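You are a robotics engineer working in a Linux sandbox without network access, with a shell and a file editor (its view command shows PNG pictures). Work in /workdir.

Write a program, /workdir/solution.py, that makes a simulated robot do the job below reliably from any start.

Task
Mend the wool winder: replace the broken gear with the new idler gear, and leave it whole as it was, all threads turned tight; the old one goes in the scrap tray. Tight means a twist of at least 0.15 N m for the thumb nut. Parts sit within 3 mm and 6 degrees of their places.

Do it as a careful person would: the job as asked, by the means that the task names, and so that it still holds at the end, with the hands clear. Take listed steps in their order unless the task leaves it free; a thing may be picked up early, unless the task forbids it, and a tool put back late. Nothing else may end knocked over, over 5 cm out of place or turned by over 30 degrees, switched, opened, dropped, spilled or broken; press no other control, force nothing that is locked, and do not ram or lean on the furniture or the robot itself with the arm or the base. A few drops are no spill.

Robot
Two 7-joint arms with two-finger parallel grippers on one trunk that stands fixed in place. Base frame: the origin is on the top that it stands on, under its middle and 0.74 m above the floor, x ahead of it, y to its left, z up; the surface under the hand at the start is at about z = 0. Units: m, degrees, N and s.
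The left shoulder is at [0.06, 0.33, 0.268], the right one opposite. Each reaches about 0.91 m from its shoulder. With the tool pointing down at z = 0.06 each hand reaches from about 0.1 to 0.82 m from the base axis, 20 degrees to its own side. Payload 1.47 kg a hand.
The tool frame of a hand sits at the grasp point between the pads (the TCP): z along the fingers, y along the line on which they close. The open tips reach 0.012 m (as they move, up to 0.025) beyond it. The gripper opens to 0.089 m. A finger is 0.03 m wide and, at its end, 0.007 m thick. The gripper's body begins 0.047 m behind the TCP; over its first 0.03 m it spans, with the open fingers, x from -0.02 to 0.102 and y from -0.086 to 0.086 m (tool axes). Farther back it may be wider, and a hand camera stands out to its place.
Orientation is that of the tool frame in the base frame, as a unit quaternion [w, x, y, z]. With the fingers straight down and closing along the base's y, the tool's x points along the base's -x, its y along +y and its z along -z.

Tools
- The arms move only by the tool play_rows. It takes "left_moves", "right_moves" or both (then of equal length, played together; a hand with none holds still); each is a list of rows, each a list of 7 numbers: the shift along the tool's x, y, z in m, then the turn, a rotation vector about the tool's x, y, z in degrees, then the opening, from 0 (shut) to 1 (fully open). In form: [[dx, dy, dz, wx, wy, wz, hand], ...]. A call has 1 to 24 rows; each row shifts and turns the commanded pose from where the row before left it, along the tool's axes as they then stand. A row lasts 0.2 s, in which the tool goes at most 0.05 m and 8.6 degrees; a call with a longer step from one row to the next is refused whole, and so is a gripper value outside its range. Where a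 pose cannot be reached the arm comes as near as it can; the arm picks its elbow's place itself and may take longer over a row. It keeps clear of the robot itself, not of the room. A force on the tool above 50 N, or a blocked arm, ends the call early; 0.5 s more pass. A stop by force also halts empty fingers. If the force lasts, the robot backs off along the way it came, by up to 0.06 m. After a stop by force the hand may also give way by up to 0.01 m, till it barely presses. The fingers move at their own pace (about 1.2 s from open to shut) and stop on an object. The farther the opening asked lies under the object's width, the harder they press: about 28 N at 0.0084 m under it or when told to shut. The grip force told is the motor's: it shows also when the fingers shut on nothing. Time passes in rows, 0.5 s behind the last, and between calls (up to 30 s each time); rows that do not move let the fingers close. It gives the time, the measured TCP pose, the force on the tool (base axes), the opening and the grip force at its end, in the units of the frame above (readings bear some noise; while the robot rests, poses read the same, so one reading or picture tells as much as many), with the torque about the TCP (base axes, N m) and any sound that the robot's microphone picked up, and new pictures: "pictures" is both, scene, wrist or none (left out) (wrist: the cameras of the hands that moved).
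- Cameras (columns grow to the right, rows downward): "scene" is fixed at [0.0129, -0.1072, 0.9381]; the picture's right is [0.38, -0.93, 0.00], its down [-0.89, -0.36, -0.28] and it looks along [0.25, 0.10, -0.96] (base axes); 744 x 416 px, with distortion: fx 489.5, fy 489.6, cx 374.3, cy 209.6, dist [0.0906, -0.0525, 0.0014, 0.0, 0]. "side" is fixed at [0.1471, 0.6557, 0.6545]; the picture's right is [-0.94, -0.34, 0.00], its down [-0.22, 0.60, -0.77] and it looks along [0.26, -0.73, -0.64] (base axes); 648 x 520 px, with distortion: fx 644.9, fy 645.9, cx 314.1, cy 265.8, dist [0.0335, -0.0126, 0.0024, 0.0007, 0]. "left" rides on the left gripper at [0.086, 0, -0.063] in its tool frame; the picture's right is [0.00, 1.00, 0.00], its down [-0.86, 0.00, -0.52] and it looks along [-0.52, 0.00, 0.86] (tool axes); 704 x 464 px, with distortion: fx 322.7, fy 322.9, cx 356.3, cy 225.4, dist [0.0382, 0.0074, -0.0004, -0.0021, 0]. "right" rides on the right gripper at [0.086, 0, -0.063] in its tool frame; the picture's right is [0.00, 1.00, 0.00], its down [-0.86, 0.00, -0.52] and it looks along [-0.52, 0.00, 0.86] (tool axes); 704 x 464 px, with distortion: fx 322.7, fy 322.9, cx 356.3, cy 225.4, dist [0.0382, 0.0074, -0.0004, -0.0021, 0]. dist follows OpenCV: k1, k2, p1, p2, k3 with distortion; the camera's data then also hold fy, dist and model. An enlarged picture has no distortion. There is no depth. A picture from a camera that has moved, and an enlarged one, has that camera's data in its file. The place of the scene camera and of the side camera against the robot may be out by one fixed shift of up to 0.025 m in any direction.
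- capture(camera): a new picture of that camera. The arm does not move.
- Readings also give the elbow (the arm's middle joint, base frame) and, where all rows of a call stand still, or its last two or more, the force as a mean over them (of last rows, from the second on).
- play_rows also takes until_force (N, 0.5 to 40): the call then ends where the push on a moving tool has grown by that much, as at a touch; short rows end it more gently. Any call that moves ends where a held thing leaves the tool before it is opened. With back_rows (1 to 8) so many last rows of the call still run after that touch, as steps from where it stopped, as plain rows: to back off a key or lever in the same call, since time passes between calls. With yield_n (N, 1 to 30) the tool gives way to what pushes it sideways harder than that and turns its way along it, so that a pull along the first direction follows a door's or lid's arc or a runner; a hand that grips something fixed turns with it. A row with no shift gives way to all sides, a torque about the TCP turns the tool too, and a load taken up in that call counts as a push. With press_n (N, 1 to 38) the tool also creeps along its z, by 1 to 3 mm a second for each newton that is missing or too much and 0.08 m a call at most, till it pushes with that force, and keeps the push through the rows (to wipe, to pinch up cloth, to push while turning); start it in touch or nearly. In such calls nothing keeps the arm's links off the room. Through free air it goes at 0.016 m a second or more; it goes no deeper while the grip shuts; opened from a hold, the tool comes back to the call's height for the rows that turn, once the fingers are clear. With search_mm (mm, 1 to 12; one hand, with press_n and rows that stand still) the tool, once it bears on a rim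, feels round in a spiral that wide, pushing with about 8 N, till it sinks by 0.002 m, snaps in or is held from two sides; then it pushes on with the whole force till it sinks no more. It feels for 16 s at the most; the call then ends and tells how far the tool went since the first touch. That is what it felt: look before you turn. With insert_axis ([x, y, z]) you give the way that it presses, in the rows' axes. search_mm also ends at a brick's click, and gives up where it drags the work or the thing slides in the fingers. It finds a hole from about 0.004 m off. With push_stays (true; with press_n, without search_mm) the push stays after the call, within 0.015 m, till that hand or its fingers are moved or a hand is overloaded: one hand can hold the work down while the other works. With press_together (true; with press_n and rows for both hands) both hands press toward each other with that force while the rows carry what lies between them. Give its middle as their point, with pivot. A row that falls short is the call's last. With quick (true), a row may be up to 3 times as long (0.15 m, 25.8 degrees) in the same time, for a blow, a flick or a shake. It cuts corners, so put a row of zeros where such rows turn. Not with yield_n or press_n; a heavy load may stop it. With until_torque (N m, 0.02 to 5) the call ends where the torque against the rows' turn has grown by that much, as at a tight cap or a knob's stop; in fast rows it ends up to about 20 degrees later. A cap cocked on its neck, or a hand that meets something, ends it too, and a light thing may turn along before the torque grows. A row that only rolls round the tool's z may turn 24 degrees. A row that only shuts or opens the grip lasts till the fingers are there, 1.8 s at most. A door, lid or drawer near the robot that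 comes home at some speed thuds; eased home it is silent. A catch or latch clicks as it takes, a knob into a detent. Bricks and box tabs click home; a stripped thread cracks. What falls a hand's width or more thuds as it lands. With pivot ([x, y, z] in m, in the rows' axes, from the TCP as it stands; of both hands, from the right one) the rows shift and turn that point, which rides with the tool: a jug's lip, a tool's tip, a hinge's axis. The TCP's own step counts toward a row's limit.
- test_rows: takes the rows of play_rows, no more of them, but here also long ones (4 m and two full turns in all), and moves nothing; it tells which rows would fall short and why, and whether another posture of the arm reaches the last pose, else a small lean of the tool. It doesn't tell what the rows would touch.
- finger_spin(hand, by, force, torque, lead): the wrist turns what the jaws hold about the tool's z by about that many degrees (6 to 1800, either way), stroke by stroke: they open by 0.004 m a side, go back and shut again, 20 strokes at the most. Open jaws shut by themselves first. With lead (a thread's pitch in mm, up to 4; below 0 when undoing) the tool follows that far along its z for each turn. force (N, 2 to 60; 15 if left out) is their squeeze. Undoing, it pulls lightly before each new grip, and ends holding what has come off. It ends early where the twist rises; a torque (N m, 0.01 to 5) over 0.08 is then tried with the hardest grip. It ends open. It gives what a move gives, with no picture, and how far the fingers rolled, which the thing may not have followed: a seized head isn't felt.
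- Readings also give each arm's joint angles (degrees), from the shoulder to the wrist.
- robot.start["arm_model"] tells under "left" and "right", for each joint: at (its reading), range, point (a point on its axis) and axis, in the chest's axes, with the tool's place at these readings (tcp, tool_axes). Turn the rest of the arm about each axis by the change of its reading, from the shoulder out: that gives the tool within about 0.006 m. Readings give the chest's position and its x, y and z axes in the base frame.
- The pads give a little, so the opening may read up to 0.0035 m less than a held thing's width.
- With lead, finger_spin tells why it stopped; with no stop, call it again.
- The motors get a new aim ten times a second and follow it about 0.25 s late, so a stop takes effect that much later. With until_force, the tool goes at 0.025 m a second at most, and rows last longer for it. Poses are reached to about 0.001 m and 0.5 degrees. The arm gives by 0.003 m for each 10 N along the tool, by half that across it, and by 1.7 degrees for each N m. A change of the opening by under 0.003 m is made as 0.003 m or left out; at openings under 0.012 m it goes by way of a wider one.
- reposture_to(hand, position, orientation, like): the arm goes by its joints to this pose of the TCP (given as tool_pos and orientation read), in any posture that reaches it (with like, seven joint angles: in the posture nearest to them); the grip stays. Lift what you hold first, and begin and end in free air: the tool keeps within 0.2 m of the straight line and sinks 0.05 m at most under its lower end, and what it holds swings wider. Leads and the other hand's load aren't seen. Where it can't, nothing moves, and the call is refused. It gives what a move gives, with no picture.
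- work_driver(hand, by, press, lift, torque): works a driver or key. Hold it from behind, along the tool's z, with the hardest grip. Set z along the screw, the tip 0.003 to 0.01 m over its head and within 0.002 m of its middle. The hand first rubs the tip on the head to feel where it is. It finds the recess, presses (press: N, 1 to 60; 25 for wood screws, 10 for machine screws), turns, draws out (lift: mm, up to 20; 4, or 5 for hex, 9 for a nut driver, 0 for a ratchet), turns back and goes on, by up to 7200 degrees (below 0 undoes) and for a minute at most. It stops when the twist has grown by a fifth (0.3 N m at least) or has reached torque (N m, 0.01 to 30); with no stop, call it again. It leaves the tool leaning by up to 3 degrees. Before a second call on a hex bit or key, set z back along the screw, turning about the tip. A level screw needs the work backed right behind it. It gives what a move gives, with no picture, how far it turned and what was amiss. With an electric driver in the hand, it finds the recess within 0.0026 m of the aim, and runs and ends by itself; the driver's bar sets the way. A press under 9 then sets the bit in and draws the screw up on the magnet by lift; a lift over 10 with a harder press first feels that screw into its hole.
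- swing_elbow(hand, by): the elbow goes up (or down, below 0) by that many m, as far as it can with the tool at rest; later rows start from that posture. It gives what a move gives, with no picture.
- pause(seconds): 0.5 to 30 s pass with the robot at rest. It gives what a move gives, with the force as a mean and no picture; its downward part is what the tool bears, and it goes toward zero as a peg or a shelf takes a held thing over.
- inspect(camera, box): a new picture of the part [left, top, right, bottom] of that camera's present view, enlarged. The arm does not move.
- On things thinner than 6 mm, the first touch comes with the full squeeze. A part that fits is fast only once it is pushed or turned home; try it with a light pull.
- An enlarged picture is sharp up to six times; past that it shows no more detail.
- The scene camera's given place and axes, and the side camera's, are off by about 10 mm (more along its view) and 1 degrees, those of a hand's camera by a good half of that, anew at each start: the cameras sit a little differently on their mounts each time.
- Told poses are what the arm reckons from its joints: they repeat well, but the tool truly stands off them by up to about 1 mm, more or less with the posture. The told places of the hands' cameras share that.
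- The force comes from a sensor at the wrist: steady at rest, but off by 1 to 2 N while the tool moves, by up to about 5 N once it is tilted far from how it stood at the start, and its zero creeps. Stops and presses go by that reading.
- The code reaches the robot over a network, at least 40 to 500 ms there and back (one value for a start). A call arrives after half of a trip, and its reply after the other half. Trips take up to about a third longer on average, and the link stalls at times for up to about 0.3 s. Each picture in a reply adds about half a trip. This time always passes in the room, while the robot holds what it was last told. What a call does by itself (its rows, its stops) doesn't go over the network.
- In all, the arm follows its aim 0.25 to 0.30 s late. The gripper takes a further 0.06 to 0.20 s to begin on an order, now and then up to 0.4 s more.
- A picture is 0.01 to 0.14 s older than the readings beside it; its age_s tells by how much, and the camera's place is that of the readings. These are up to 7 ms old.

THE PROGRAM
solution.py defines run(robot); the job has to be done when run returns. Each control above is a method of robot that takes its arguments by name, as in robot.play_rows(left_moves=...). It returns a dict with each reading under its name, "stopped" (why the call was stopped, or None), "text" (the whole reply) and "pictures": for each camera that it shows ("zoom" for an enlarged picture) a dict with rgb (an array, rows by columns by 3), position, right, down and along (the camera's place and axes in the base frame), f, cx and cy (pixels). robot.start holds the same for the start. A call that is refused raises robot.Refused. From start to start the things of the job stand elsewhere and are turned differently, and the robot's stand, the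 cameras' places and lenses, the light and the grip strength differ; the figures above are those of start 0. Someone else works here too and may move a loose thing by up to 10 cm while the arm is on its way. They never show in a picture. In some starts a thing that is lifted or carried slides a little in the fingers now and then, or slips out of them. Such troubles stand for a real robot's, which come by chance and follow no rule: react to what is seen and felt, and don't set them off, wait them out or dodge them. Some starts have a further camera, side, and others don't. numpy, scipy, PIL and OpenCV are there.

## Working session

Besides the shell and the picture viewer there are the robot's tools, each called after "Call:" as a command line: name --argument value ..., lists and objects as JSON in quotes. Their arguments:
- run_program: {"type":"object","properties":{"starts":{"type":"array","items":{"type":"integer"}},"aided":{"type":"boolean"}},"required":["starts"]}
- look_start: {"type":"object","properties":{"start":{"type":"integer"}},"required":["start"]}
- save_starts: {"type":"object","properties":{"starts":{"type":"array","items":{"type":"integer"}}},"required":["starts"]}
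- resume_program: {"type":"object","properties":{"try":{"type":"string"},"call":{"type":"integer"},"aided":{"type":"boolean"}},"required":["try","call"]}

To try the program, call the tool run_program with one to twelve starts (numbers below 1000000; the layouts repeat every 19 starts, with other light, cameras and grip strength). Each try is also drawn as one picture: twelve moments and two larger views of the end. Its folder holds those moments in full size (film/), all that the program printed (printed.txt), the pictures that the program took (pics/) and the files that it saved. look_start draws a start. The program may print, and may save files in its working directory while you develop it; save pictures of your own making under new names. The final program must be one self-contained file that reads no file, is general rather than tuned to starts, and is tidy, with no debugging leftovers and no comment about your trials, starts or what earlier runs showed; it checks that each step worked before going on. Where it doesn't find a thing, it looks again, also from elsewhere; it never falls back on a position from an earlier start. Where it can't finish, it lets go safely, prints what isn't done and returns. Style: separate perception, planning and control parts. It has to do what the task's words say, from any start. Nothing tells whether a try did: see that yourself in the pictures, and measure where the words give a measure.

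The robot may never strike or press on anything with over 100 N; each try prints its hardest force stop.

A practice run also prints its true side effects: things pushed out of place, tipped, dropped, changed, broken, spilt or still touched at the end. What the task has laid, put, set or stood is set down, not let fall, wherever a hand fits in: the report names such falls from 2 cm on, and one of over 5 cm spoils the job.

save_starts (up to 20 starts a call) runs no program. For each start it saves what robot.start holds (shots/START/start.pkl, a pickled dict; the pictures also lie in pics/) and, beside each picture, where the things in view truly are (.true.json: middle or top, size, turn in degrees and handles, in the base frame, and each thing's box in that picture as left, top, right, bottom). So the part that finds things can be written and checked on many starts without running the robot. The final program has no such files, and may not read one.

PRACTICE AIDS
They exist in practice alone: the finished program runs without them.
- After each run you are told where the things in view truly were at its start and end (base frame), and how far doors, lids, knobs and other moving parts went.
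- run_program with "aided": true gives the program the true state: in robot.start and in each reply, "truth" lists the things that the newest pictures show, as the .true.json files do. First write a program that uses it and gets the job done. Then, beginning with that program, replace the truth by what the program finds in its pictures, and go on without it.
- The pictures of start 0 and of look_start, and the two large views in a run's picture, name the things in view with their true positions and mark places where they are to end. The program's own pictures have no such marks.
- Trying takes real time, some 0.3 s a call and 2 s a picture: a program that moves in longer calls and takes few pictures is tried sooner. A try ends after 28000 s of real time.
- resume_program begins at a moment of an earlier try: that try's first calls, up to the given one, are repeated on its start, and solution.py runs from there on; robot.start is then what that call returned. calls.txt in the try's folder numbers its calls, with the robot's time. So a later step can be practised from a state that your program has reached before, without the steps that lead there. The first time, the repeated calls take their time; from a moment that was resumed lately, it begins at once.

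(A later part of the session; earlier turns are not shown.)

```bash
cd /workdir; cat dev/p9_job.py
```

```text
# ======================================================================================
# Control: clicking parts on, and turning the thumb nut
# ======================================================================================

STROKE = 90.0               # degrees that the nut is turned between two grips
LEAD = 0.00025              # how far it moves along its thread in a stroke
THREAD = 0.0064             # how far it stands above its seat when the thread begins to take
TIGHT = 0.22                # N m


def click_on(hand):
    """Push the held part straight down until it snaps on."""
    for _ in range(12):
        hand.play(hand.rows_by(hand.wrench[:3] / STIFFNESS * [1, 1, 0] - UP * 0.0016) + hand.still(2))
        snapped = hand.link.heard('snap')
        if snapped or hand.wrench[2] > 34:
            break
    hand.relax()
    if not snapped:
        raise Setback(f"the {hand.load.name} didn't click on")


class NutRunner:
    """Turns the thumb nut in strokes that are short enough for the fingers to stay clear of the shafts."""

    def __init__(self, hand, nut, seat):
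        self.hand, self.grip, self.width = hand, seat @ usual_grip(nut), nut.pinches[0].width

    def _reach_back(self, height, way):
        """Open the fingers and bring them to the start of a stroke that way (1 tightens), the nut at that height."""
        hand, start = self.hand, raised(self.grip, height) @ turn('z', -way * STROKE / 2)
        hand.play(hand.rows_opening(self.width + 0.01) + hand.still(1))
        return hand.rows_by(start[:3, 3] - hand.tool[:3, 3]) + hand.rows_rolling(wrap(twist(hand.tool) - twist(start)))

    def _stroke(self, way, pace=23):
        return self.hand.rows_opening(self.width - SQUEEZE) + self.hand.rows_rolling(way * STROKE, pace)

    def _two_strokes(self, height, way):
        hand = self.hand
        hand.play(self._reach_back(height, way) + self._stroke(way)
                  + hand.rows_opening(self.width + 0.01) + hand.rows_rolling(-way * STROKE) + self._stroke(way) + hand.still(1))
        if hand.width < self.width - 0.005:
            raise Setback("the fingers didn't close on the thumb nut")

    def _comes_up(self):
        """Try the nut with a light pull."""
        height = self.hand.tool[2, 3]
        free = self.hand.lift(0.005, force=5, step=0.001)
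        if not free:
            self.hand.play(self.hand.rows_by(UP * (height - self.hand.tool[2, 3])))
        return free

    def undo(self, height):
        """Turn the nut back from that height over its seat, until it lifts off its thread in the fingers."""
        for turned in np.arange(0, 1.6 * THREAD, 2 * LEAD):
            self._two_strokes(min(height + turned + LEAD, THREAD), -1)
            if self._comes_up():
                return
        raise Setback("the thumb nut doesn't come off")

    def start(self):
        """Start the held nut, which rests on its stud, on the thread."""
        hand = self.hand
        axis = hand.tool @ hand.hold
        hand.play(hand.rows_to(raised(axis, -0.001) @ turn('z', -STROKE / 2) @ inverse(hand.hold)))
        if self._comes_up():
            raise Setback("the thumb nut's thread doesn't take")
        hand.forget_load()
        hand.set_opening(self.width + 0.01)
        hand.go(raised(self.grip, THREAD))

    def run_down(self):
        """Run the nut down, briskly until its last turn, and then until it meets the plate."""
        hand = self.hand
        for height in np.arange(THREAD - LEAD, 6 * LEAD, -2 * LEAD):
            self._two_strokes(height, 1)
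        for height in np.arange(4, -12, -1) * LEAD:
            hand.play(self._reach_back(max(height, 0), 1) + hand.still(2))
            if hand.play(self._stroke(1, pace=5.7), until_torque=0.08):
                return
        raise Setback("the thumb nut doesn't come to a stop")

    def tighten(self):
        """Turn on in small steps until the wrist feels the twist that is asked, and some to spare."""
        hand, peak = self.hand, 0.0
        for _ in range(3):
            hand.play(self._reach_back(0, 1) + hand.still(2))
            hand.tare()
            hand.set_opening(self.width - SQUEEZE)
            for _ in range(10):
                hand.play(hand.rows_rolling(6, 2))
                peak = max(peak, hand.wrench[5])
                if peak >= TIGHT:
                    return
        if peak < 0.17:
            raise Setback("the thumb nut doesn't get tight")


# ======================================================================================
# The job
# ======================================================================================

SHAFT_TOPS = 0.076          # the height at which a part's underside is clear of the shafts
TRIES = 7


class Job:
    def __init__(self, robot):
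        self.bench = Bench()
        self.crew = Crew(robot, self.bench)

    def steps(self):
        cone, crank, nut, plate, broken, new = self.bench.parts
        return ([('look over the bench', self.crew.survey)]
                + [(f'take off the {part.name}', partial(self.lay_aside, part)) for part in (cone, crank, nut, plate)]
                + [('put the broken gear in the scrap tray', partial(self.scrap, broken))]
                + [(f'fit the {part.name}', partial(self.fit, part)) for part in (new, plate, nut, crank, cone)]
                + [('take the hands away', self.withdraw)])

    def attempt(self, step):
        """Do a step, trying again after setbacks, every other time with a new grasp; tell whether it got done."""
        for count in range(TRIES):
            try:
                if count:
                    self.back_off(empty_handed=count % 2 == 0)
                step()
                return True
            except Setback as setback:
                print(f'Setback: {setback}.')
        return False

    def back_off(self, empty_handed):
        """Get the hands up and away from the work; a part that doesn't come along is left where it is."""
        for hand in self.crew.hands:
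            if hand.tool[2, 3] < 0.16 and not (hand.load and hand.lift(0.04, force=8)):
                hand.let_go()
            if hand.load and empty_handed:
                self.set_down(hand)

    def withdraw(self):
        for hand in self.crew.hands:
            self.crew.park(hand)

    def give_up(self):
        """Put down what is held, if need be on the spot, and take the hands away."""
        if not self.attempt(partial(self.back_off, empty_handed=True)):
            for hand in self.crew.hands:
                if hand.load:
                    self.attempt(partial(self.lower, hand, hand.tool[2, 3] - hand.load.shape.bottom(hand.tool @ hand.hold), np.inf))
        self.attempt(self.withdraw)

    # ---- taking hold

    def take(self, part):
        """Get the part into a hand, from wherever it is; gives that hand."""
        for hand in self.crew.hands:
            if hand.load is part:
                return hand
        if not part.seated:
            self.crew.locate(part)
        return self.take_off(part) if part.seated or self.bench.on_shaft(part, part.pose) else self.pick_up(part)

    def come_down(self, hand, tool):
        """Lower the open fingers from a hover round what they are to take."""
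        hand.go(raised(tool, hand.tool[2, 3] - tool[2, 3] - 0.01), tool, step=0.005, until_force=4)

    def take_off(self, part):
        """Take a part off its shaft, and lift it clear."""
        bench, hand = self.bench, self.crew.worker
        pinch, grip = part.pinches[0], usual_grip(part)
        seat = bench.winder.pose @ part.seat
        T = seat if part.seated else min(part.twins(part.pose), key=partial(swing, seat))
        self.crew.approach([Choice(hand, T @ grip, pinch.width + SPARE_OPENING)], HOVER, f'the {part.name}', but=part)
        if part.seated:
            T = seat = self.crew.sight_winder(part) @ part.seat
        elif self.crew.confirm(hand, part, T):
            T = min(part.twins(part.pose), key=partial(swing, seat))
        else:
            raise Setback(f'the {part.name} has moved')
        self.come_down(hand, T @ grip)
        bench.note(part, seated=False)
        if part.fixing == 'thread':
            height = T[2, 3] - seat[2, 3]
            NutRunner(hand, part, raised(T, -height)).undo(height)
            T = hand.tool @ inverse(grip)
        hand.close_on(part, pinch, T)
        if not hand.lift(max(0.02, SHAFT_TOPS - T[2, 3]), force=38 if part.fixing == 'click' else 15, step=0.004):
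            raise Setback(f"the {part.name} doesn't come off")
        return hand

    def pick_up(self, part):
        """Take a loose part with the hand that is best placed for it."""
        crew = self.crew
        for _ in range(4):
            crew.locate(part)
            choices, T = grasp_choices(crew.hands, part), part.pose
            try:
                hand, tool, _, _, grasp = crew.approach(choices, HOVER, f'the {part.name}', but=part)
            except OutOfReach:
                part.lose()
                raise
            if not hand.calibrated:
                crew.calibrate(hand)
            elif crew.confirm(hand, part, T):
                break
        else:
            raise Setback(f"the {part.name} doesn't stay in one place")
        T, grip = part.pose, inverse(T) @ tool
        tool = tool_for(part, T, grasp)
        self.come_down(hand, T @ grip if tool is None else tool)
        if not crew.confirm(hand, part, T):
            raise Setback(f'the {part.name} was moved')
        T = part.pose
        part.lose()
        hand.close_on(part, grasp.pinch, T)
        if not hand.lift(0.015, force=15):
            raise Setback(f'the {part.name} is caught')
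        return hand

    # ---- putting down

    def lower(self, hand, height, leeway=0.012):
        """Lower the held part until it touches, as it should with the tool at about that height, and let go."""
        part = hand.load
        hand.play(hand.rows_by(UP * (height + 0.012 - hand.tool[2, 3]), 0.005), until_force=4)
        if not -0.004 < hand.feel_down(height) < leeway:
            raise Setback(f"the {part.name} didn't meet the surface where it should")
        hand.let_go()

    def set_down(self, hand):
        """Put the held part on a free spot of the bench, and look how it lies there."""
        part = hand.load
        tool = self.crew.approach(spot_choices(self.bench, hand, self.crew.worker), 0.04, 'a free spot').pose
        self.lower(hand, tool[2, 3])
        T = tool @ hand.hold
        self.crew.confirm(hand, part, raised(T, -part.shape.bottom(T)))

    def lay_aside(self, part):
        self.set_down(self.take(part))
        self.crew.locate(part)

    def scrap(self, gear):
        crew, tray = self.crew, self.bench.tray
        if not gear.seated and not any(hand.load for hand in crew.hands):
            crew.locate(gear)
            if self.bench.in_tray(gear):
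                return
        hand = self.take_upright(gear)
        crew.locate(tray)
        T = tray.pose
        tool = crew.approach(tray_choices(self.bench, hand), HOVER, 'the scrap tray').pose
        if not crew.confirm(hand, tray, T):
            raise Setback('the scrap tray was moved')
        tool = shifted(tool, tray.pose[:3, 3] - T[:3, 3])
        hand.go(raised(tool, HOVER - 0.01))
        self.lower(hand, tool[2, 3], leeway=0.008)
        crew.confirm(hand, tray, tray.pose)
        crew.confirm(hand, gear, upright(*flat(tool @ hand.hold), 0.004, heading(tool @ hand.hold)))
        crew.locate(tray)
        if not self.bench.in_tray(gear):
            raise Setback("the broken gear isn't seen in the tray")

    # ---- building the winder up again

    def take_upright(self, part):
        """Get the part into the working hand, under it and the right way up, by way of the bench if need be."""
        for _ in range(5):
            hand = self.take(part)
            if hand is self.crew.worker and slant(inverse(hand.hold)) < 12:
                return hand
            self.set_down(hand)
        raise Setback(f"the {part.name} can't be stood up")

    def fit(self, part):
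        bench, crew = self.bench, self.crew
        hand = self.take_upright(part)
        hover = max(0.03, SHAFT_TOPS - part.seat[2, 3])
        place = crew.approach(seat_choices(bench, hand), hover, f"the {part.name}'s seat").detail
        crew.sight_load(hand)
        winder = crew.sight_winder(part)
        tool = winder @ place @ inverse(hand.hold)
        hand.go(raised(tool, hover - 0.003))
        hand.tare()
        height = tool[2, 3] + {'thread': THREAD, 'click': 0.001}.get(part.fixing, 0.0)
        hand.play(hand.rows_by(UP * (height + 0.016 - hand.tool[2, 3]), 0.004), until_force=3.5)
        gap = hand.feel_down(height)
        if not -0.004 < gap < 0.002:
            raise Setback(f'the {part.name} stops {gap / MM:.0f} mm above its seat')
        if part.fixing == 'click':
            click_on(hand)
        elif part.fixing == 'thread':
            runner = NutRunner(hand, part, winder @ part.seat)
            runner.start()
            runner.run_down()
            runner.tighten()
        hand.let_go()
        if not crew.shows_seated(part, winder @ place):
            raise Setback(f"the {part.name} isn't seen on its seat")
        bench.note(part, seated=True)


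def run(robot):
    job = Job(robot)
    steps = job.steps()
    for done, (_, step) in enumerate(steps):
        if not job.attempt(step):
            job.give_up()
            print('Not done: ' + '; '.join(name for name, _ in steps[done:]) + '.')
            return
    print('The winder is mended, and the broken gear is in the scrap tray.')
```

```bash
cd /workdir; cat dev/p7_control.py dev/p8_crew.py
```

```text
# ======================================================================================
# Control: one hand's moves, its touch and its camera
# ======================================================================================

class Setback(Exception):
    """A step didn't work out; it may be tried again."""


class OutOfReach(Setback):
    """No hand can get to any of the poses that would do."""


class Link:
    """The robot, and its newest readings."""

    def __init__(self, robot):
        self.robot, self.reply = robot, robot.start

    def ask(self, control, **arguments):
        try:
            return getattr(self.robot, control)(**arguments)
        except self.robot.Refused as refusal:
            raise Setback(f'the robot refused {control}: {refusal}') from None

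    def act(self, control, **arguments):
        self.reply = self.ask(control, **arguments)
        return self.reply

    def heard(self, sound):
        return any('heard' in line and sound in line for line in self.reply['text'].splitlines())


WRIST_RANGE = 160
CLEAR_HEIGHT = 0.40
SQUEEZE = 0.010                                        # how far under a thing's width the fingers are told to go
STIFFNESS = np.array([6700.0, 6700.0, 3300.0])         # of the arm, in N/m


class Hand:
    def __init__(self, link, side):
        self.link, self.side = link, side
        self.outward = 1 if side == 'left' else -1
        start = link.robot.start
        self.shoulder = np.add(start['arm_model'][side]['point'][1], start['chest position'])
        self.mount = Mount()
        self.lens = View(start['pictures'][side], self.mount)
        self.camera = inverse(self.tool) @ self.lens.told
        self.calibrated = False
        self.opening = self.width
        self.zero = np.zeros(6)
        self.load = None                               # the part in the fingers,
        self.pinch = None                              # where they have it,
        self.hold = None                               # and its pose in the tool's frame
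        self.held_width = None

    # ---- readings

    def read(self, name):
        return self.link.reply[f'{self.side}_{name}']

    @property
    def tool(self):
        w, x, y, z = self.read('orientation')
        return pose(self.read('tool_pos'), Rotation.from_quat([x, y, z, w]).as_matrix())

    @property
    def width(self):
        return self.read('grip_width')

    @property
    def wrench(self):
        """Force and torque on the tool since it was last tared."""
        return np.concatenate([self.read('ft_force'), self.read('torque')]) - self.zero

    def tare(self):
        self.zero = self.zero + self.wrench

    # ---- reach

    def _wrist(self, T):
        return T[:3, 3] - 0.15 * T[:3, 2] - self.shoulder

    def _bearing(self, T):
        x, y, _ = self._wrist(T)
        return np.degrees(np.arctan2(y, x))

    def wrist_turn(self, T):
        """About how far the last joint stands from the middle of its range at that pose."""
        return wrap(twist(T) - self._bearing(T) - 180)

    def strain(self, T):
        """How awkward the pose is for the arm: 0 at ease, without end if out of the question."""
        arm = self._wrist(T)[:2]
        span, wrist = np.hypot(*arm), abs(self.wrist_turn(T))
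        if wrist > WRIST_RANGE or not 0.17 < span < 0.68:
            return np.inf
        from_trunk = np.hypot(*(self.shoulder[:2] + arm * np.clip(-self.shoulder[:2] @ arm / span ** 2, 0, 1)))
        gripper = np.array([self.shoulder[:2] + arm, flat(T @ self.camera)])
        from_other_arm = np.hypot(*(gripper - self.shoulder[:2] * [1, -1]).T).min()
        return ((wrist / WRIST_RANGE) ** 4 + max(0, 0.27 - span, span - 0.58) / 0.04
                + max(0, 0.12 - from_trunk) / 0.006 + max(0, 0.23 - from_other_arm) / 0.015)

    def facing(self, point, wrist):
        """The tool's yaw over the point with the last joint about so far from the middle of its range."""
        return -self.outward * wrist - self.wrist_turn(pointing_down(point, 0))

    def strain_over(self, place):
        point = (*place, 0.0)
        return self.strain(pointing_down(point, self.facing(point, 90)))

    def reaches(self, *goals):
        """Whether the arm can go through these poses."""
        poses = [self.tool]
        for goal in goals:
            poses += self.trail(poses[-1], goal, step=0.3, sweep=45)
        rows = [self.row(difference(np.eye(4), inverse(a) @ b)) for a, b in zip(poses, poses[1:])]
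        return 'every row is in reach' in self.link.ask('test_rows', **{f'{self.side}_moves': rows[:24]})['text']

    # ---- rows

    def trail(self, start, goal, step=0.04, sweep=8.4, count=None):
        """Evenly spaced poses after start up to goal; the wrist turns the way that its range allows."""
        spin = self.wrist_turn(goal) - self.wrist_turn(start) + wrap(self._bearing(goal) - self._bearing(start))
        if abs(wrap(spin)) < 25:
            spin = wrap(spin)
        rest = difference(start, pose(goal[:3, 3], (turn('z', -spin) @ goal)[:3, :3]))
        count = count or int(np.ceil(max(np.linalg.norm(rest[:3]) / step,
                                         (abs(spin) + np.linalg.norm(rest[3:])) / sweep, 1)))
        return [nudged(nudged(start, rest * share), [0, 0, 0, 0, 0, spin * share])
                for share in np.arange(1, count + 1) / count]

    def row(self, step=(0,) * 6):
        return [float(v) for v in step] + [float(np.clip(self.opening / FULL_OPENING, 0, 1))]

    def still(self, count=2):
        return [self.row()] * count

    def rows_to(self, *goals, step=0.04):
        """Rows from the measured pose through the goals, with a halt at each."""
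        rows, here = [], self.tool
        for goal in goals:
            change = difference(here, goal)
            if goal is goals[-1] or np.linalg.norm(change[:3]) > 0.002 or np.linalg.norm(change[3:]) > 1:
                poses = [here] + self.trail(here, goal, step)
                rows += [self.row(difference(np.eye(4), inverse(a) @ b)) for a, b in zip(poses, poses[1:])]
                rows += self.still(1)
                here = goal
        return rows

    def rows_by(self, shift, step=0.04):
        """Rows that shift the commanded pose, in base axes."""
        count = max(1, int(np.ceil(np.linalg.norm(shift) / step)))
        return [self.row([*(self.tool[:3, :3].T @ shift / count), 0, 0, 0]) for _ in range(count)]

    def rows_rolling(self, degrees, step=23):
        count = max(1, int(np.ceil(abs(degrees) / step)))
        return [self.row([0, 0, 0, 0, 0, degrees / count])] * count

    def rows_opening(self, opening):
        self.opening = min(opening, FULL_OPENING)
        return self.still(1)

    # ---- moves

    def play(self, rows, **options):
        """Play the rows, and tell whether something stopped them. A load that is gone is a setback."""
        for first in range(0, len(rows), 24):
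            stopped = self.link.act('play_rows', **{f'{self.side}_moves': rows[first:first + 24]}, **options)['stopped']
            self._check_load()
            if stopped:
                return True
        return False

    def _check_load(self):
        if self.load and self.width < self.held_width - 0.005:
            raise Setback(f'the {self.forget_load().name} slipped out of the fingers')

    def go(self, *goals, step=0.04, **options):
        """Move through free air to the last of the goals."""
        if self.play(self.rows_to(*goals, step=step), **options):
            raise Setback(f'the {self.side} hand was stopped: {self.link.reply["stopped"]}')
        miss = difference(self.tool, goals[-1])
        if np.linalg.norm(miss[:3]) > 0.004 or np.linalg.norm(miss[3:]) > 2:
            raise Setback(f'the {self.side} hand fell short of its goal')

    def lift(self, height, force, step=0.005):
        """Rise by that height unless something resists with that force; tell whether the way was free."""
        return not self.play(self.rows_by(UP * height, step) + self.still(1), until_force=force)

    def feel_down(self, height):
        """Sink until the tool meets something, or to 5 mm under the height; gives how far above that it ends."""
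        for _ in range(3):
            self.play(self.rows_by(UP * (height - 0.005 - self.tool[2, 3]), 0.0012), until_force=3.5)
            if self.tool[2, 3] < height + 0.002:
                break
        return self.tool[2, 3] - height

    def relax(self):
        """Move until the tool bears next to no force."""
        for _ in range(4):
            give = self.wrench[:3] / STIFFNESS
            if np.linalg.norm(give) < 0.0008:
                break
            self.play(self.rows_by(give) + self.still())

    def reposture(self, goal):
        """Rise, and go to a high pose with the elbow up and the wrist unwound."""
        self.play(self.rows_by(UP * max(0.0, CLEAR_HEIGHT - self.tool[2, 3])))
        x, y, z, w = Rotation.from_matrix(goal[:3, :3]).as_quat()
        like = [-self.outward * self._bearing(goal), -25, 0, 115, 0, 95, self.outward * self.wrist_turn(goal)]
        self.link.act('reposture_to', hand=self.side, position=goal[:3, 3].tolist(), orientation=[w, x, y, z], like=like)

    def raise_elbow(self):
        """Bring the elbow back up, if it has drifted to a side."""
        elbow, wrist = self.read('elbow') - self.shoulder, self._wrist(self.tool)
        if abs(np.cross(UP, unit(wrist * [1, 1, 0])) @ elbow) > 0.07:
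            self.link.act('swing_elbow', hand=self.side, by=0.1)

    @property
    def rest(self):
        return pointing_down((0.27, 0.52 * self.outward, CLEAR_HEIGHT), 180)

    # ---- the fingers

    def set_opening(self, opening):
        self.play(self.rows_opening(opening))

    def close_on(self, part, pinch, T):
        """Shut the fingers on the part, which lies at T; they bring it to their middle."""
        self.set_opening(pinch.width - SQUEEZE)
        if not -0.005 < self.width - pinch.width < 0.003:
            raise Setback(f"the fingers didn't close on the {part.name}")
        self.load, self.pinch, self.held_width = part, pinch, self.width
        self.hold = inverse(self.tool) @ T
        self.hold[1, 3] -= (self.hold @ pinch.frame)[1, 3]

    def forget_load(self):
        part, self.load = self.load, None
        part.last_seen = flat(self.tool @ self.hold)
        return part

    def let_go(self):
        """Open the fingers and draw them up."""
        if self.load:
            self.forget_load()
        if self.opening < self.width - 0.002:
            self.play(self.rows_opening(self.width + RELEASE) + self.still(1))
        if not self.lift(0.06, force=6):
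            raise Setback(f'the {self.side} hand is caught')

    # ---- the camera

    def viewpoint(self, point, yaw, pitch, distance):
        """The tool pose from which the camera looks at the point."""
        T = pointing_down((0, 0, 0), yaw, pitch)
        camera = T @ self.camera
        return shifted(T, point - distance * camera[:3, 2] - camera[:3, 3])

    def look(self, points=None, at_load=False):
        """A new view, enlarged to the points if any are given."""
        if points is None:
            picture = self.link.ask('capture', camera=self.side)['pictures'][self.side]
        else:
            self.lens.told = self.tool @ self.camera
            size = self.lens.size
            pixels = np.clip(self.lens.project(points), 0, size)
            half = size * np.clip((np.ptp(pixels, axis=0) / size).max() * 1.15, 1 / 6, 1) / 2
            middle = np.clip((pixels.min(axis=0) + pixels.max(axis=0)) / 2, half, size - half)
            corners = [int(round(v)) for v in (*(middle - half), *(middle + half))]
            picture = self.link.ask('inspect', camera=self.side, box=corners)['pictures']['zoom']
        blockers = [(fingers(round(self.width, 3)).pieces, self.tool, 0.001)]
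        if self.load and not at_load:
            blockers.append((self.load.shape.pieces, self.tool @ self.hold, 0.004))
        return View(picture, self.mount, blockers)


# ======================================================================================
# Control: the two hands as a crew that travels over the bench and looks for things
# ======================================================================================

LOOKOUTS = [(0.25, 0.0), (0.2, 0.18), (0.24, -0.28), (0.42, 0.14), (0.4, -0.2), (0.14, 0.08), (0.14, -0.12),
            (0.3, 0.34), (0.3, -0.42)]
HOVER = 0.06


class Crew:
    """The right hand works on the winder; the left one fetches what the right one can't reach."""

    def __init__(self, robot, bench):
        self.link, self.bench = Link(robot), bench
        self.worker, self.helper = self.hands = Hand(self.link, 'right'), Hand(self.link, 'left')
        self.uncharted = []                            # wide views that aren't in the chart yet
        self.wrists = cycle((100, -60, 20))

    # ---- getting about

    def travel(self, hand, goal, *beyond):
        """Take the hand to the goal if it can get there, and on through the poses beyond; tell whether it went."""
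        for route in plan_routes(self.bench, hand, goal)[:3]:
            if hand.reaches(*route, *beyond):
                hand.go(*route)
                hand.raise_elbow()
                return True
        return False

    def park(self, hand):
        if distance(hand.tool[:3, 3], hand.rest[:3, 3]) > 0.02 and not self.travel(hand, hand.rest):
            hand.reposture(hand.rest)

    def approach(self, choices, hover, what, but=None):
        """Bring a hand to a hover over the best of the choices that it can reach; gives that choice."""
        missed = []
        for choice in rank(self.bench, choices, but):
            hand = choice.hand
            if sum(other.hand is hand for other in missed) < 10 and not any(alike(choice, other) for other in missed):
                self.park(self.helper if hand is self.worker else self.worker)
                if not hand.load:
                    hand.opening = choice.opening
                if self.travel(hand, raised(choice.pose, hover), choice.pose):
                    return choice
                missed.append(choice)
        for hand in {choice.hand for choice in missed}:
            hand.reposture(hand.rest)
        raise OutOfReach(f'no hand can get at {what}')

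    def overlook(self, place, wrist, hands):
        """A wide view from high over the place, and the hand that took it."""
        point = np.array([*place, 0.0])
        choices = [Choice(hand, hand.viewpoint(point, hand.facing(point, wrist + off), pitch, 0.46), FULL_OPENING,
                          abs(off) / 40 + abs(pitch - 22) / 10 + 3 * (hand is self.helper))
                   for hand, off, pitch in product(hands, range(-160, 161, 40), (22, 8, 36))]
        hand = self.approach(choices, 0, 'the lookout').hand
        self.uncharted.append(hand.look())
        return hand, self.uncharted[-1]

    # ---- the first look round

    def survey(self):
        """Find the winder, the tray and the new gear, and chart the rest."""
        self.helper.reposture(self.helper.rest)
        self.worker.reposture(pointing_down((0.33, -0.1, CLEAR_HEIGHT), -30))
        self._find_winder()
        self.calibrate(self.worker)
        wanted = [self.bench.tray, self.bench.parts[-1]]
        for place in LOOKOUTS[1:3]:
            hand, view = self.overlook(place, 100, [self.worker])
            for thing in wanted:
                if thing.pose is None:
                    self.spot(hand, thing, view, place, 0.3)
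        for thing in wanted:
            if thing.pose is None:
                self.find(thing)
        self.update_chart()

    def _find_winder(self):
        winder, wrist = self.bench.winder, next(self.wrists)
        for place in LOOKOUTS[:5]:
            _, view = self.overlook(place, wrist, [self.worker])
            T = recognise(view, winder, Search(view, winder, []).candidates(place, 0.3), [], UNCALIBRATED, FAR)
            if T is not None:
                winder.pose = upright(*flat(T), 0, heading(T))
                return
        raise Setback("the winder isn't in sight")

    def calibrate(self, hand):
        """Learn the true place of the hand's camera from views of the winder from all sides."""
        winder, views = self.bench.winder, []
        middle = carry(winder.pose, (0, 0, 0.04))
        for wrist in (125, 35, -50, -125):
            choices = [Choice(hand, hand.viewpoint(middle, hand.facing(middle, wrist + off), pitch, 0.4 + pitch / 700),
                              FULL_OPENING, abs(off) / 10 + pitch / 3) for off in (0, 20, -20) for pitch in (0, 10, 20, 30)]
            self.approach(choices, 0, 'a view of the winder')
            views.append(hand.look())
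        T = fit_mount(views, winder, self.bench.things(but=winder))
        if T is None:
            raise Setback(f"the {hand.side} camera's views of the winder don't agree")
        hand.calibrated = True
        if hand is self.worker:
            winder.pose = T
            self.uncharted += views

    def update_chart(self):
        self.bench.chart(self.uncharted)
        self.uncharted = []

    # ---- finding one thing

    def identify(self, hand, thing, guess):
        """Look closely whether the thing lies near that pose, a part any way up; its pose, or None."""
        bench, others = self.bench, self.bench.bodies(but=thing)
        view = hand.look(surroundings(thing, guess, 0.03))
        if thing not in bench.parts:
            return recognise(view, thing, [guess], others, ON_TOP, FAR[2:])
        tumbles = Search(view, thing, bench.things(but=thing)).tumbles(carry(guess, thing.shape.middle)[:2])
        guesses = [slid(T, view.eye, z) for T in tumbles for z in bench.levels(thing, T)]
        T = recognise(view, thing, guesses, others, LOOSE, FAR[3:] + NEAR[3:])
        return None if T is None else bench.settled(thing, T, view.eye)

    def spot(self, hand, thing, view, place, span):
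        """Search the view for the thing, within the span round the place; tell whether it is found."""
        for guess in Search(view, thing, self.bench.things(but=thing)).candidates(place, span):
            if self.bench.has_room(thing, guess):
                thing.pose = self.identify(hand, thing, guess)
                if thing.pose is not None:
                    return True
        return False

    def find(self, thing):
        """Look for a lost thing, first where it was last seen, then all over the bench."""
        near = LOOKOUTS[0] if thing.last_seen is None else thing.last_seen
        for place in [near, near] + sorted(LOOKOUTS, key=lambda place: distance(place, near)):
            try:
                hand, view = self.overlook(place, next(self.wrists), self.hands)
            except OutOfReach:
                continue
            if not hand.calibrated:
                self.calibrate(hand)
                hand, view = self.overlook(place, 100, [hand])
            if self.spot(hand, thing, view, place, 0.25):
                return
        raise Setback(f"the {thing.name} isn't in sight")

    def locate(self, thing):
        if thing.pose is None:
            self.find(thing)
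            self.update_chart()

    def confirm(self, hand, thing, T):
        """Measure a loose thing from close by, or search round about; tell whether it lies at T as thought."""
        thing.pose, thing.last_seen = None, flat(T)
        view = hand.look(surroundings(thing, T, 0.012))
        standing = lean(T) < 0.01 and not (thing in self.bench.parts and self.bench.on_shaft(thing, T))
        seen = recognise(view, thing, [T], self.bench.bodies(), ON_TOP if standing else LOOSE)
        if seen is None:
            self.spot(hand, thing, hand.look(), flat(T), 0.13)
            return False
        thing.pose = seen if standing else self.bench.settled(thing, seen, view.eye)
        return distance(T[:3, 3], thing.pose[:3, 3]) < 0.006

    # ---- looking at the work in hand

    def _view_of_seat(self, part):
        seat = self.bench.winder.pose @ part.seat
        return self.worker.look(np.vstack([surroundings(part, seat, 0.01), carry(seat, ring(0.062, 0, 8))]))

    def sight_winder(self, part):
        """The winder's pose as the working hand sees it from where it is, over the part's seat."""
        winder = self.bench.winder
        fit = fit_shape([self._view_of_seat(part)], winder.shape, winder.pose, STANDING_FAST, NEAR[1:])
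        if fit.score < 0.45:
            raise Setback("the winder doesn't look as it should")
        return fit.pose

    def sight_load(self, hand):
        """Measure how the held part sits in the fingers, in which it may have slid."""
        part, tool = hand.load, hand.tool
        T = tool @ hand.hold
        view = hand.look(surroundings(part, T, 0.01), at_load=True)
        guesses = [raised(T, -slide) for slide in (0, 0.004, 0.008)]
        guesses += [nudged(guesses[1], [0, 0, 0, *(tool[:3, 1] * angle)]) for angle in (10, -10)]
        T = recognise(view, part, guesses, [], IN_FINGERS, axes=tool[:3, :3])
        if T is None:
            raise Setback(f"the {part.name} doesn't show in the fingers")
        hand.hold = inverse(tool) @ T

    def shows_seated(self, part, seat):
        """Whether the part, just let go, is seen on its seat."""
        T = recognise(self._view_of_seat(part), part, [seat], self.bench.bodies(), ON_SEAT, NEAR[1:])
        return T is not None and distance(T[:3, 3], seat[:3, 3]) < 0.003
```

```bash
cd /workdir; cat dev/p6_plan.py dev/harness.py dev/brief.sh
```

```text
# ======================================================================================
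# Perception: what stands where on the bench
# ======================================================================================

CHART = Grid((-0.15, -0.75), (0.85, 0.75), 0.003)
TALL = 0.28                 # the height that is assumed wherever the bench hasn't been seen


def paint(heights, bodies):
    """Raise the chart's heights to the tops of the bodies, each a shape and its pose."""
    layer = np.zeros(CHART.shape, np.float32)
    corners = [carry(T, piece.corners) for shape, T in bodies for piece in shape.pieces]
    for points in sorted(corners, key=lambda points: points[:, 2].max()):
        CHART.fill(layer, points, float(points[:, 2].max()))
    return np.maximum(heights, layer)


def carve(heights, view, winder):
    """Lower the chart's heights to where the view sees bare bench, or the winder's dark base, past each spot."""
    base = view.covered([(BASE.pieces, winder, 0.003)]) & ~view.tints['pale']
    bare = ((view.tints['bench'] | base) & ~view.covered(view.blockers)).astype(np.uint8)
    bare = cv2.erode(cv2.medianBlur(bare, 3), disc(1)).astype(np.float32)
    for z in np.arange(0, TALL, 0.02):
        plan = CHART.points(z)
        rays = plan - view.eye
        cells = (heights > z) & (np.hypot(rays[..., 0], rays[..., 1]) < -rays[..., 2] * 0.85)
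        pixels = np.full(CHART.shape + (2,), -9.0)
        pixels[cells] = view.project(plan[cells])
        heights[sample(bare, pixels, cv2.BORDER_CONSTANT) > 0.5] = z


def headroom(heights, points):
    """How far the points could sink before one meets the bench or something on it."""
    return float((points[:, 2] - heights[CHART.index(points)]).min())


class Bench:
    """What is known of the winder, its parts, the tray and the clutter around them."""

    def __init__(self):
        self.winder = Thing('winder', FRAME, 'any', 360)
        self.tray = Thing('scrap tray', TRAY, 'pale', 90)
        self.parts = make_parts()
        for part in self.parts[:-1]:
            self.note(part, seated=True)
        self.clutter = np.full(CHART.shape, TALL, np.float32)

    def note(self, part, seated):
        """Record that the part has come onto its seat, or off it."""
        part.seated, part.pose = seated, None
        if self.winder.pose is not None:
            part.last_seen = flat(self.winder.pose @ part.seat)
        fitted = [part for part in self.parts if part.seated]
        red = [Placed(part.tinted, part.seat) for part in fitted if part.tint == 'red']
        self.winder.shape = winder_with(fitted)
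        self.winder.tint, self.winder.tinted = ('red', Shape(*red)) if red else ('any', self.winder.shape)

    def chart(self, views):
        """Chart the clutter: whatever the views show that is neither bare bench nor a known thing."""
        explained = (self.clutter >= TALL) & (cv2.dilate(paint(0, self.bodies()), disc(4)) > 0)
        for view in views:
            carve(self.clutter, view, self.winder.pose)
        self.clutter *= cv2.morphologyEx(((self.clutter > 0) & ~explained).astype(np.uint8), cv2.MORPH_OPEN, disc(1))

    def things(self, but=None):
        return [thing for thing in [self.winder, self.tray] + self.parts if thing.pose is not None and thing is not but]

    def bodies(self, but=None):
        return [(TRUNK, np.eye(4))] + [(thing.shape, thing.pose) for thing in self.things(but)]

    def heights(self, margin=0.0, but=None):
        """The height of what stands within the margin of each cell."""
        return cv2.dilate(paint(self.clutter, self.bodies(but)), disc(margin / CHART.cell))

    def has_room(self, thing, T):
        """Whether the thing could be at T: clear of the clutter, and unless it is a part, of the other things."""
        heights = paint(self.clutter * (self.clutter < TALL), [] if thing in self.parts else self.bodies(but=thing))
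        return headroom(cv2.erode(heights, disc(3)), carry(T, thing.shape.skin)) > -0.005

    def levels(self, part, T):
        """The heights at which a part that is seen at T may truly lie."""
        tops = cv2.dilate(paint(0, self.bodies(but=part)[1:]), disc(8))
        return np.arange(0, min(tops[CHART.index(carry(T, part.shape.middle))], 0.06) + 0.008, 0.016)

    def settled(self, part, T, eye):
        """A pose as seen from the eye, corrected so that the part rests on what is under it."""
        T = levelled(T) if lean(T) < 6 else T
        if self.on_shaft(part, T):
            return T
        gap = headroom(cv2.erode(paint(0, self.bodies(but=part)), disc(2)), carry(T, part.shape.skin))
        return slid(T, eye, -gap) if abs(gap) < 0.008 else T

    def on_shaft(self, part, T):
        off = inverse(self.winder.pose @ part.seat) @ T
        return np.linalg.norm(flat(off)) < 0.005 and lean(off) < 12 and off[2, 3] > -0.008

    def in_tray(self, part):
        if part.pose is None or self.tray.pose is None:
            return False
        middle = carry(inverse(self.tray.pose) @ part.pose, part.shape.middle)
        return np.abs(middle[:2]).max() < 0.03 and middle[2] < 0.018


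# ======================================================================================
# Planning: grasps, places to put things, and routes
# ======================================================================================

Choice = namedtuple('Choice', 'hand pose opening penalty detail', defaults=(0.0, None))    # one pose for one tool
Grasp = namedtuple('Grasp', 'pinch side pitch', defaults=(-1, 0))

SPARE_OPENING = 0.016       # how much wider than a part the fingers are as they come down on it,
RELEASE = 0.009             # and as they let it go
TIP_GAP = 0.0015            # how far fingertips stay above what a part lies on
PAD_HALF_WIDTH = 0.016


def tool_for(part, T, grasp):
    """The tool's pose for the grasp of the part at T, its fingertips no lower than the part; None if there is none."""
    pinch, side, pitch = grasp
    centre = T @ pinch.frame
    across = side * centre[:3, 1]
    if abs(across[2]) > 0.45:
        return None
    down = unit(across * across[2] - UP)
    axes = pose(centre[:3, 3], np.column_stack([np.cross(across, down), across, down])) @ turn('y', pitch)
    tips = axes @ pose((0, 0, pinch.depth))
    slope = tips[2, 0]
    sunk = (part.shape.bottom(T) + TIP_GAP - tips[2, 3]
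            + PAD_HALF_WIDTH * abs(slope) + (pinch.width / 2 + SPARE_OPENING) * abs(across[2]))
    aside = np.clip(sunk / max(abs(slope), 1e-6), 0, PAD_HALF_WIDTH / 2) * np.sign(slope) * (pitch != 0)
    back = max(0.0, sunk - aside * slope) / -tips[2, 2]
    return tips @ pose((aside, 0, -back - fingertip(pinch.width))) if back < pinch.depth + 0.0005 else None


def usual_grip(part):
    return tool_for(part, np.eye(4), Grasp(part.pinches[0]))


def best_rest(part, pinch, hold):
    """How a part that is held so is best put on a level top: the cost, and its pose over the origin as it is let go.

    Where it can't be stood upright at once, it is put on its side and taken anew."""
    best = np.inf, None
    for stance in [np.eye(4)] + [turn('y', angle) @ inverse(pinch.frame) for angle in (90, 180, 270)]:
        stance = part.shape.grounded(stance)
        tool = stance @ inverse(hold)
        if slant(tool) < 63:
            drop = max(0.0, TIP_GAP - fingers(pinch.width).bottom(tool), 0.013 - HOUSING.bottom(tool))
            cost = lean(stance) / 10 + drop / 0.004 + slant(tool) / 30
            if drop < 0.012 and cost < best[0]:
                best = cost, raised(stance, drop)
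    return best


def grasp_choices(hands, part):
    """The ways to take a loose part. Those are preferred after which the first hand can fit it at once."""
    choices = []
    for pinch, side, pitch in product(part.pinches, (-1, 1), (0, 15, -15, 30, -30, 42, -42, 55, -55)):
        grasp = Grasp(pinch, side, pitch)
        tool = tool_for(part, part.pose, grasp)
        if tool is not None:
            cost = best_rest(part, pinch, inverse(tool) @ part.pose)[0] + slant(tool) / 30 + 2 * (slant(tool) > 12)
            if part.period == 360:
                cost += 2 * (pinch is not part.pinches[0]) + (side > 0)
            choices += [Choice(hand, tool, pinch.width + SPARE_OPENING, cost + 3 * rank, grasp)
                        for rank, hand in enumerate(hands)]
    return choices


def spot_choices(bench, hand, worker):
    """The ways to put the held part down clear of everything and of the work to come, handy for the worker."""
    part = hand.load
    _, rest = best_rest(part, hand.pinch, hand.hold)
    if rest is None:
        return []
    sites = [carry(bench.winder.pose, (x * MM, 0, 0))[:2] for x in (SPINDLE_X, 0, DRIVE_X, 100)]
    sites += [flat(thing.pose) for thing in (bench.tray, bench.parts[-1]) if thing.pose is not None]
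    plan = CHART.points(0.0)
    from_work = np.min([np.linalg.norm(plan[..., :2] - site, axis=2) for site in sites], axis=0)
    room = np.minimum(ndimage.distance_transform_edt(bench.heights() == 0) * CHART.cell,
                      from_work - (0.11 if part.shape.corners[:, 2].max() > 0.05 else 0.05))
    places = plan[::4, ::4][room[::4, ::4] > 0.015]
    effort = np.array([distance(place[:2], flat(bench.winder.pose)) / 0.1 + worker.strain_over(place[:2])
                       + (hand is not worker) * min(hand.strain_over(place[:2]), 5) for place in places])
    wanted = 0.045 if lean(rest) < 1 else 0.1
    choices = []
    for yaw in range(0, 360, 45):
        stance = turn('z', twist(hand.tool) - twist(rest @ inverse(hand.hold)) + yaw) @ rest
        spare = room[CHART.index(places[:, None] + carry(stance, part.shape.skin[::7]))].min(axis=1)
        wrist = worker.wrist_turn(shifted(stance, bench.winder.pose[:3, 3]) @ usual_grip(part)) * (part.period == 360)
        cost = effort + abs(wrap(yaw)) / 180 + (wrist / 140) ** 4 - np.minimum(spare, wanted) / 0.012
        cost[spare < 0.008] = np.inf
        choices += [Choice(hand, shifted(stance, places[i]) @ inverse(hand.hold), hand.pinch.width + RELEASE, cost[i])
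                    for i in np.argsort(cost)[:120]]
    return choices


def tray_choices(bench, hand):
    """The ways to put the held gear in the tray: flat, or aslant if the tray is too near to the shoulder for that."""
    tray = bench.tray.pose
    hinge = np.cross(UP, unit([*(flat(tray) - hand.shoulder[:2]), 0]))
    choices = []
    for angle, yaw in product((0, 8, 15, 22), range(0, 360, 15)):
        gear = shifted(hand.load.shape.grounded(turn(hinge, angle) @ turn('z', yaw)), [*flat(tray), 0.0045])
        choices.append(Choice(hand, gear @ inverse(hand.hold), hand.pinch.width + RELEASE, angle / 5))
    return choices


def seat_choices(bench, hand):
    """The ways to put the held part on its seat; the camera is best over the crank's end of the winder."""
    winder = bench.winder.pose
    choices = []
    for seat in hand.load.twins(hand.load.seat):
        tool = winder @ seat @ inverse(hand.hold)
        askew = abs(wrap(twist(tool) - heading(winder) - 180))
        choices.append(Choice(hand, tool, hand.pinch.width + RELEASE, askew / 3, seat))
    return choices


@cache
def gripper_skin(opening):
    return np.vstack([fingers(opening).skin, HOUSING.skin])


def rank(bench, choices, but=None):
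    """Those of the choices that leave the gripper room, the best first."""
    charts = [(bench.heights(margin, but), cost) for margin, cost in ((0.018, 0), (0.012, 1), (0.006, 2), (0.003, 3), (0, 7))]
    ranked = []
    for choice in choices:
        cost = choice.penalty + choice.hand.strain(choice.pose)
        if cost < np.inf and HOUSING.bottom(choice.pose) > 0.012:
            points = carry(choice.pose, gripper_skin(round(choice.opening, 3)))
            ranked.append((cost + next((c for heights, c in charts if headroom(heights, points) > 0), np.inf), choice))
    return [choice for cost, choice in sorted(ranked, key=lambda pair: pair[0]) if cost < np.inf]


def alike(a, b):
    return a.hand is b.hand and distance(a.pose[:3, 3], b.pose[:3, 3]) < 0.04 and swing(a.pose, b.pose) < 14


def plan_routes(bench, hand, goal):
    """Ways to the goal, the lowest first. Each lists its corners: straight up, across on the level, straight down."""
    start = hand.tool
    skin = gripper_skin(round(max(hand.width, hand.opening), 3))
    if hand.load:
        skin = np.vstack([skin, carry(hand.hold, hand.load.shape.skin)])
    heights = bench.heights(margin=0.009)
    level = max(start[2, 3], goal[2, 3])
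    first, last = (raised(T, level - T[2, 3]) for T in (start, goal))
    across = np.cross(UP, unit(last[:3, 3] - first[:3, 3]))
    halfway = hand.trail(first, last, count=2)[0]
    detours = [[], [pose(first[:3, 3], last[:3, :3])], [pose(last[:3, 3], first[:3, :3])]]
    detours += [[shifted(halfway, across * side)] for side in (0.08, -0.08, 0.16, -0.16)]
    routes = []
    for detour in detours:
        corners = [first] + detour + [last]
        legs = list(zip(corners, corners[1:]))
        poses = [T for a, b in legs for T in hand.trail(a, b, step=0.01, sweep=5)]
        rise = max(0.0, 0.008 - min(headroom(heights, carry(T, skin)) for T in poses))
        cost = rise + 0.2 * sum(distance(flat(a), flat(b)) for a, b in legs) + 0.005 * len(detour)
        if level + rise < 0.5 and all(abs(hand.wrist_turn(T)) < 172 for T in detour):
            routes.append((cost, [raised(T, rise) for T in corners] + [goal]))
    return [route for _, route in sorted(routes, key=lambda pair: pair[0])]
"""dev only: logging wrapper"""
import sys,time,json,pickle,traceback,os,warnings; warnings.simplefilter("ignore",DeprecationWarning)
sys.path.insert(0,'/workdir/dev')
import numpy as np, core
from core import *
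np.set_printoptions(suppress=True,precision=2,linewidth=200)
LOG=None
def log(*a):
    LOG.write(' '.join(str(x) for x in a)+'\n'); LOG.flush()
def fmt(T):
    e=Rotation.from_matrix(T[:3,:3]).as_euler('xyz',degrees=True)
    return '(%.2f %.2f %.2f | %.1f %.1f %.1f)'%(*(T[:3,3]*1000),*e)
class Proxy:
    def __init__(s,robot,n=0):
        s._r=robot; s.start=robot.start; s.Refused=robot.Refused; s.n=n; s.truth={}; s.job=None; s.handled=set()
    def __getattr__(s,name):
        if name.startswith('__'): raise AttributeError(name)
        f=getattr(s._r,name)
        def call(**kw):
            s.n+=1
            fr=sys._getframe(1); names=[]
            while fr and len(names)<9:
                n=fr.f_code.co_name
                if n not in('ask','act','play','attempt','run','main','<module>','w'): names.append(n)
                if n=='attempt': break
                fr=fr.f_back
            where='/'.join(names[::-1])
            try: r=f(**kw)
            except s.Refused as e:
                log('#%d'%s.n,where,name,'REFUSED',e); raise
            for t in r.get('truth',[]) or []:
                o=s.truth.get(t['name'])
                if o and not (s.job and any(k.load and NAMES.get(k.load.name,k.load.name)==t['name'] for k in s.job.crew.hands)) and 'centre' in t and 'centre' in o and t['name'] not in('padded arm',) and np.linalg.norm(np.subtract(o['centre'],t['centre']))>0.006 and t['name'] not in s.handled: log('    MOVED',t['name'],o['centre'],o.get('yaw'),'->',t['centre'],t.get('yaw'),t.get('tilt'))
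                s.truth[t['name']]=t; s.handled.discard(t['name'])
            if s.job:
                for k in s.job.crew.hands:
                    if k.load: s.handled.add(NAMES.get(k.load.name,k.load.name))
            if name in('capture','inspect'): log('#%d'%s.n,where,name,kw.get('camera'),kw.get('box','')); s.fresh={t['name'] for t in r.get('truth',[]) or []}; return r
            if name=='test_rows': log('#%d'%s.n,where,name,r['text'][:200].replace('\n',' ')); return r
            h='left' if 'left_moves' in kw or kw.get('hand')=='left' else 'right'
            w,x,y,z=r[h+'_orientation']; T=pose(r[h+'_tool_pos'],Rotation.from_quat([x,y,z,w]).as_matrix())@DOWN
            ex=[l[:260] for l in r['text'].split('\n') if not l.startswith(('t:','left_','right_','chest','left joints','right joints'))]
            ex=[l if 'changed by as much' not in l else 'TOUCH' for l in ex]
            z0=np.zeros(6)
            if s.job: z0=[k for k in s.job.crew.hands if k.side==h][0].zero
            j=r[h+'_joint angles']
            log('#%d'%s.n,'%.0fs'%r['t'],where,h[0],fmt(T),'F',np.round(r[h+'_ft_force']-z0[:3],1),'Tz %.3f'%(r[h+'_torque'][2]-z0[5]),'w %.1f/%.0f'%(r[h+'_grip_width']*1000,r[h+'_finger_force']),'j3 %.0f j7 %.0f'%(j[2],j[6]),*ex)
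            return r
        return call
NAMES={'cone':'winding cone','new gear':'idler gear','winder':'broken gear'}
def install(P):
    fs=core.fit_shape; rec=core.recognise; cand=core.Search.candidates; rk=core.rank
    def fit_shape(views,shape,guess,*a,**k):
        f=fs(views,shape,guess,*a,**k); P.fits.append(f)
        if sys._getframe(1).f_code.co_name!='recognise': log('    fit winder',fmt(f.pose),'score %.2f n %d'%(f.score,f.count),'mount',k['mount'].step*[1000,1000,1000,1,1,1] if k.get('mount') else '')
        return f
    def recognise(view,thing,guesses,*a,**k):
        P.fits=[]; t0=time.process_time(); T=rec(view,thing,guesses,*a,**k)
        if not P.fits: log('    rec',thing.name,'no guesses'); return T
        f=max(P.fits,key=lambda f:f.score)
        t=P.truth.get(NAMES.get(thing.name,thing.name)); tr=''
        if t: tr='mid %s TRUE %s yaw %s tilt %s'%(carry(f.pose,thing.shape.middle)*1000,np.array(t['centre'])*1000,t.get('yaw'),t.get('tilt'))
        log('    rec',thing.name,'OK' if T is not None else 'NO',fmt(f.pose),'d',difference(guesses[0],f.pose)*[1000,1000,1000,1,1,1],'score %.2f n %d tint %.2f'%(f.score,f.count,tint_share(view,thing,f.pose)),'fits %d %.1fs'%(len(P.fits),time.process_time()-t0),tr)
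        return T
    def candidates(self,*a,**k):
        t=time.process_time(); c=cand(self,*a,**k); log('    cand',self.thing.name,[(*np.round(T[:2,3]*1000).astype(int).tolist(),round(heading(T))) for T in c],'%.1fs'%(time.process_time()-t)); return c
    def rank(bench,choices,but=None):
        t=time.process_time(); r=rk(bench,choices,but)
        log('    rank %d of %d'%(len(r),len(choices)),*[('%s %s pen %.1f str %.1f'%(c.hand.side[0],fmt(c.pose@DOWN),c.penalty,c.hand.strain(c.pose)),(c.detail.side,c.detail.pitch) if isinstance(c.detail,Grasp) else '') for c in r[:1]],'%.1fs'%(time.process_time()-t)); return r
    core.fit_shape=fit_shape; core.recognise=recognise; core.Search.candidates=candidates; core.rank=rank; P.fits=[]
def dump(job,name):
    link=job.crew.link; r=link.robot; link.robot=None; rep=link.reply; link.reply={k:v for k,v in rep.items() if k!='pictures'}
    pickle.dump(job,open(name,'wb')); link.robot=r; link.reply=rep
def load(name):
    job=pickle.load(open(name,'rb')); b=job.bench; f=Bench()
    held={h.side:(h.load.pinches.index(h.pinch) if h.load else None) for h in job.crew.hands}
    for o,n in zip(b.parts+[b.tray,b.winder],f.parts+[f.tray,f.winder]):
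        for k,v in n.__dict__.items():
            if k not in('pose','last_seen','seated') or k not in o.__dict__: setattr(o,k,v)
    for k,v in f.__dict__.items(): b.__dict__.setdefault(k,v)
    p=b.parts[0]; T,ls=p.pose,p.last_seen; b.note(p,p.seated); p.pose,p.last_seen=T,ls
    return job
def chart(job,name):
    h=job.bench.heights(); im=cv2.applyColorMap(np.clip(np.sqrt(h/0.3)*255,0,255).astype(np.uint8),cv2.COLORMAP_JET); im[h==0]=255
    cv2.imwrite(name,im[::-1,::-1])
def main(robot,resume=None,stop=None,hook=None):
    global LOG
    LOG=open('log.txt','w'); first=0
    P=Proxy(robot); install(P)
    if resume:
        job=load(resume); first=job.step_no; P.n=job.call_no; job.crew.link.robot=P
    else: job=Job(P)
    P.job=job
    def say(*a):
        log('PRINT',*a); print('#%d'%P.n,*a)
        if 'slipped' in a[0] or 'show' in a[0] or 'moved' in a[0]:
            P.capture(camera='scene'); P.capture(camera='right')
            log('    TRUTH',[(t['name'],t['centre'],t.get('yaw'),t.get('tilt')) for t in P.truth.values() if t['name'] in ('winding cone','crank','thumb nut','bridge plate','broken gear','idler gear','scrap tray')])
    core.print=say
    if hook: hook(job,P)
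    steps=job.steps(); t0=time.time()
    for i,(name,step) in enumerate(steps):
        if i<first: continue
        if i==stop: break
        job.step_no=i; job.call_no=P.n; dump(job,'state%02d.pkl'%i); log('=== step',i,name,'call',P.n,'real %.0f cpu %.0f'%(time.time()-t0,time.process_time()))
        try:
            if not job.attempt(step): print('GAVE UP at',name); job.give_up(); break
        except Exception: print(traceback.format_exc()[-900:]); log(traceback.format_exc()); break
        finally: chart(job,'chart%02d.png'%i)
        if 'truth' in robot.start: P.capture(camera='scene')
    else: print('DONE',P.n,'calls')
    job.step_no=i; job.call_no=P.n; dump(job,'state_end.pkl')
# usage: brief.sh run [grep pattern]
grep -E "${2:-===|PRINT|rec |rank|MOVED|TRUTH|fit winder|REFUSED|fall short}" /workdir/runs/$1/log.txt | sed -E 's/ +/ /g; s/ fits ([0-9]+) / f\1 /; s/ TRUE / T/' | cut -c1-${3:-200}
```

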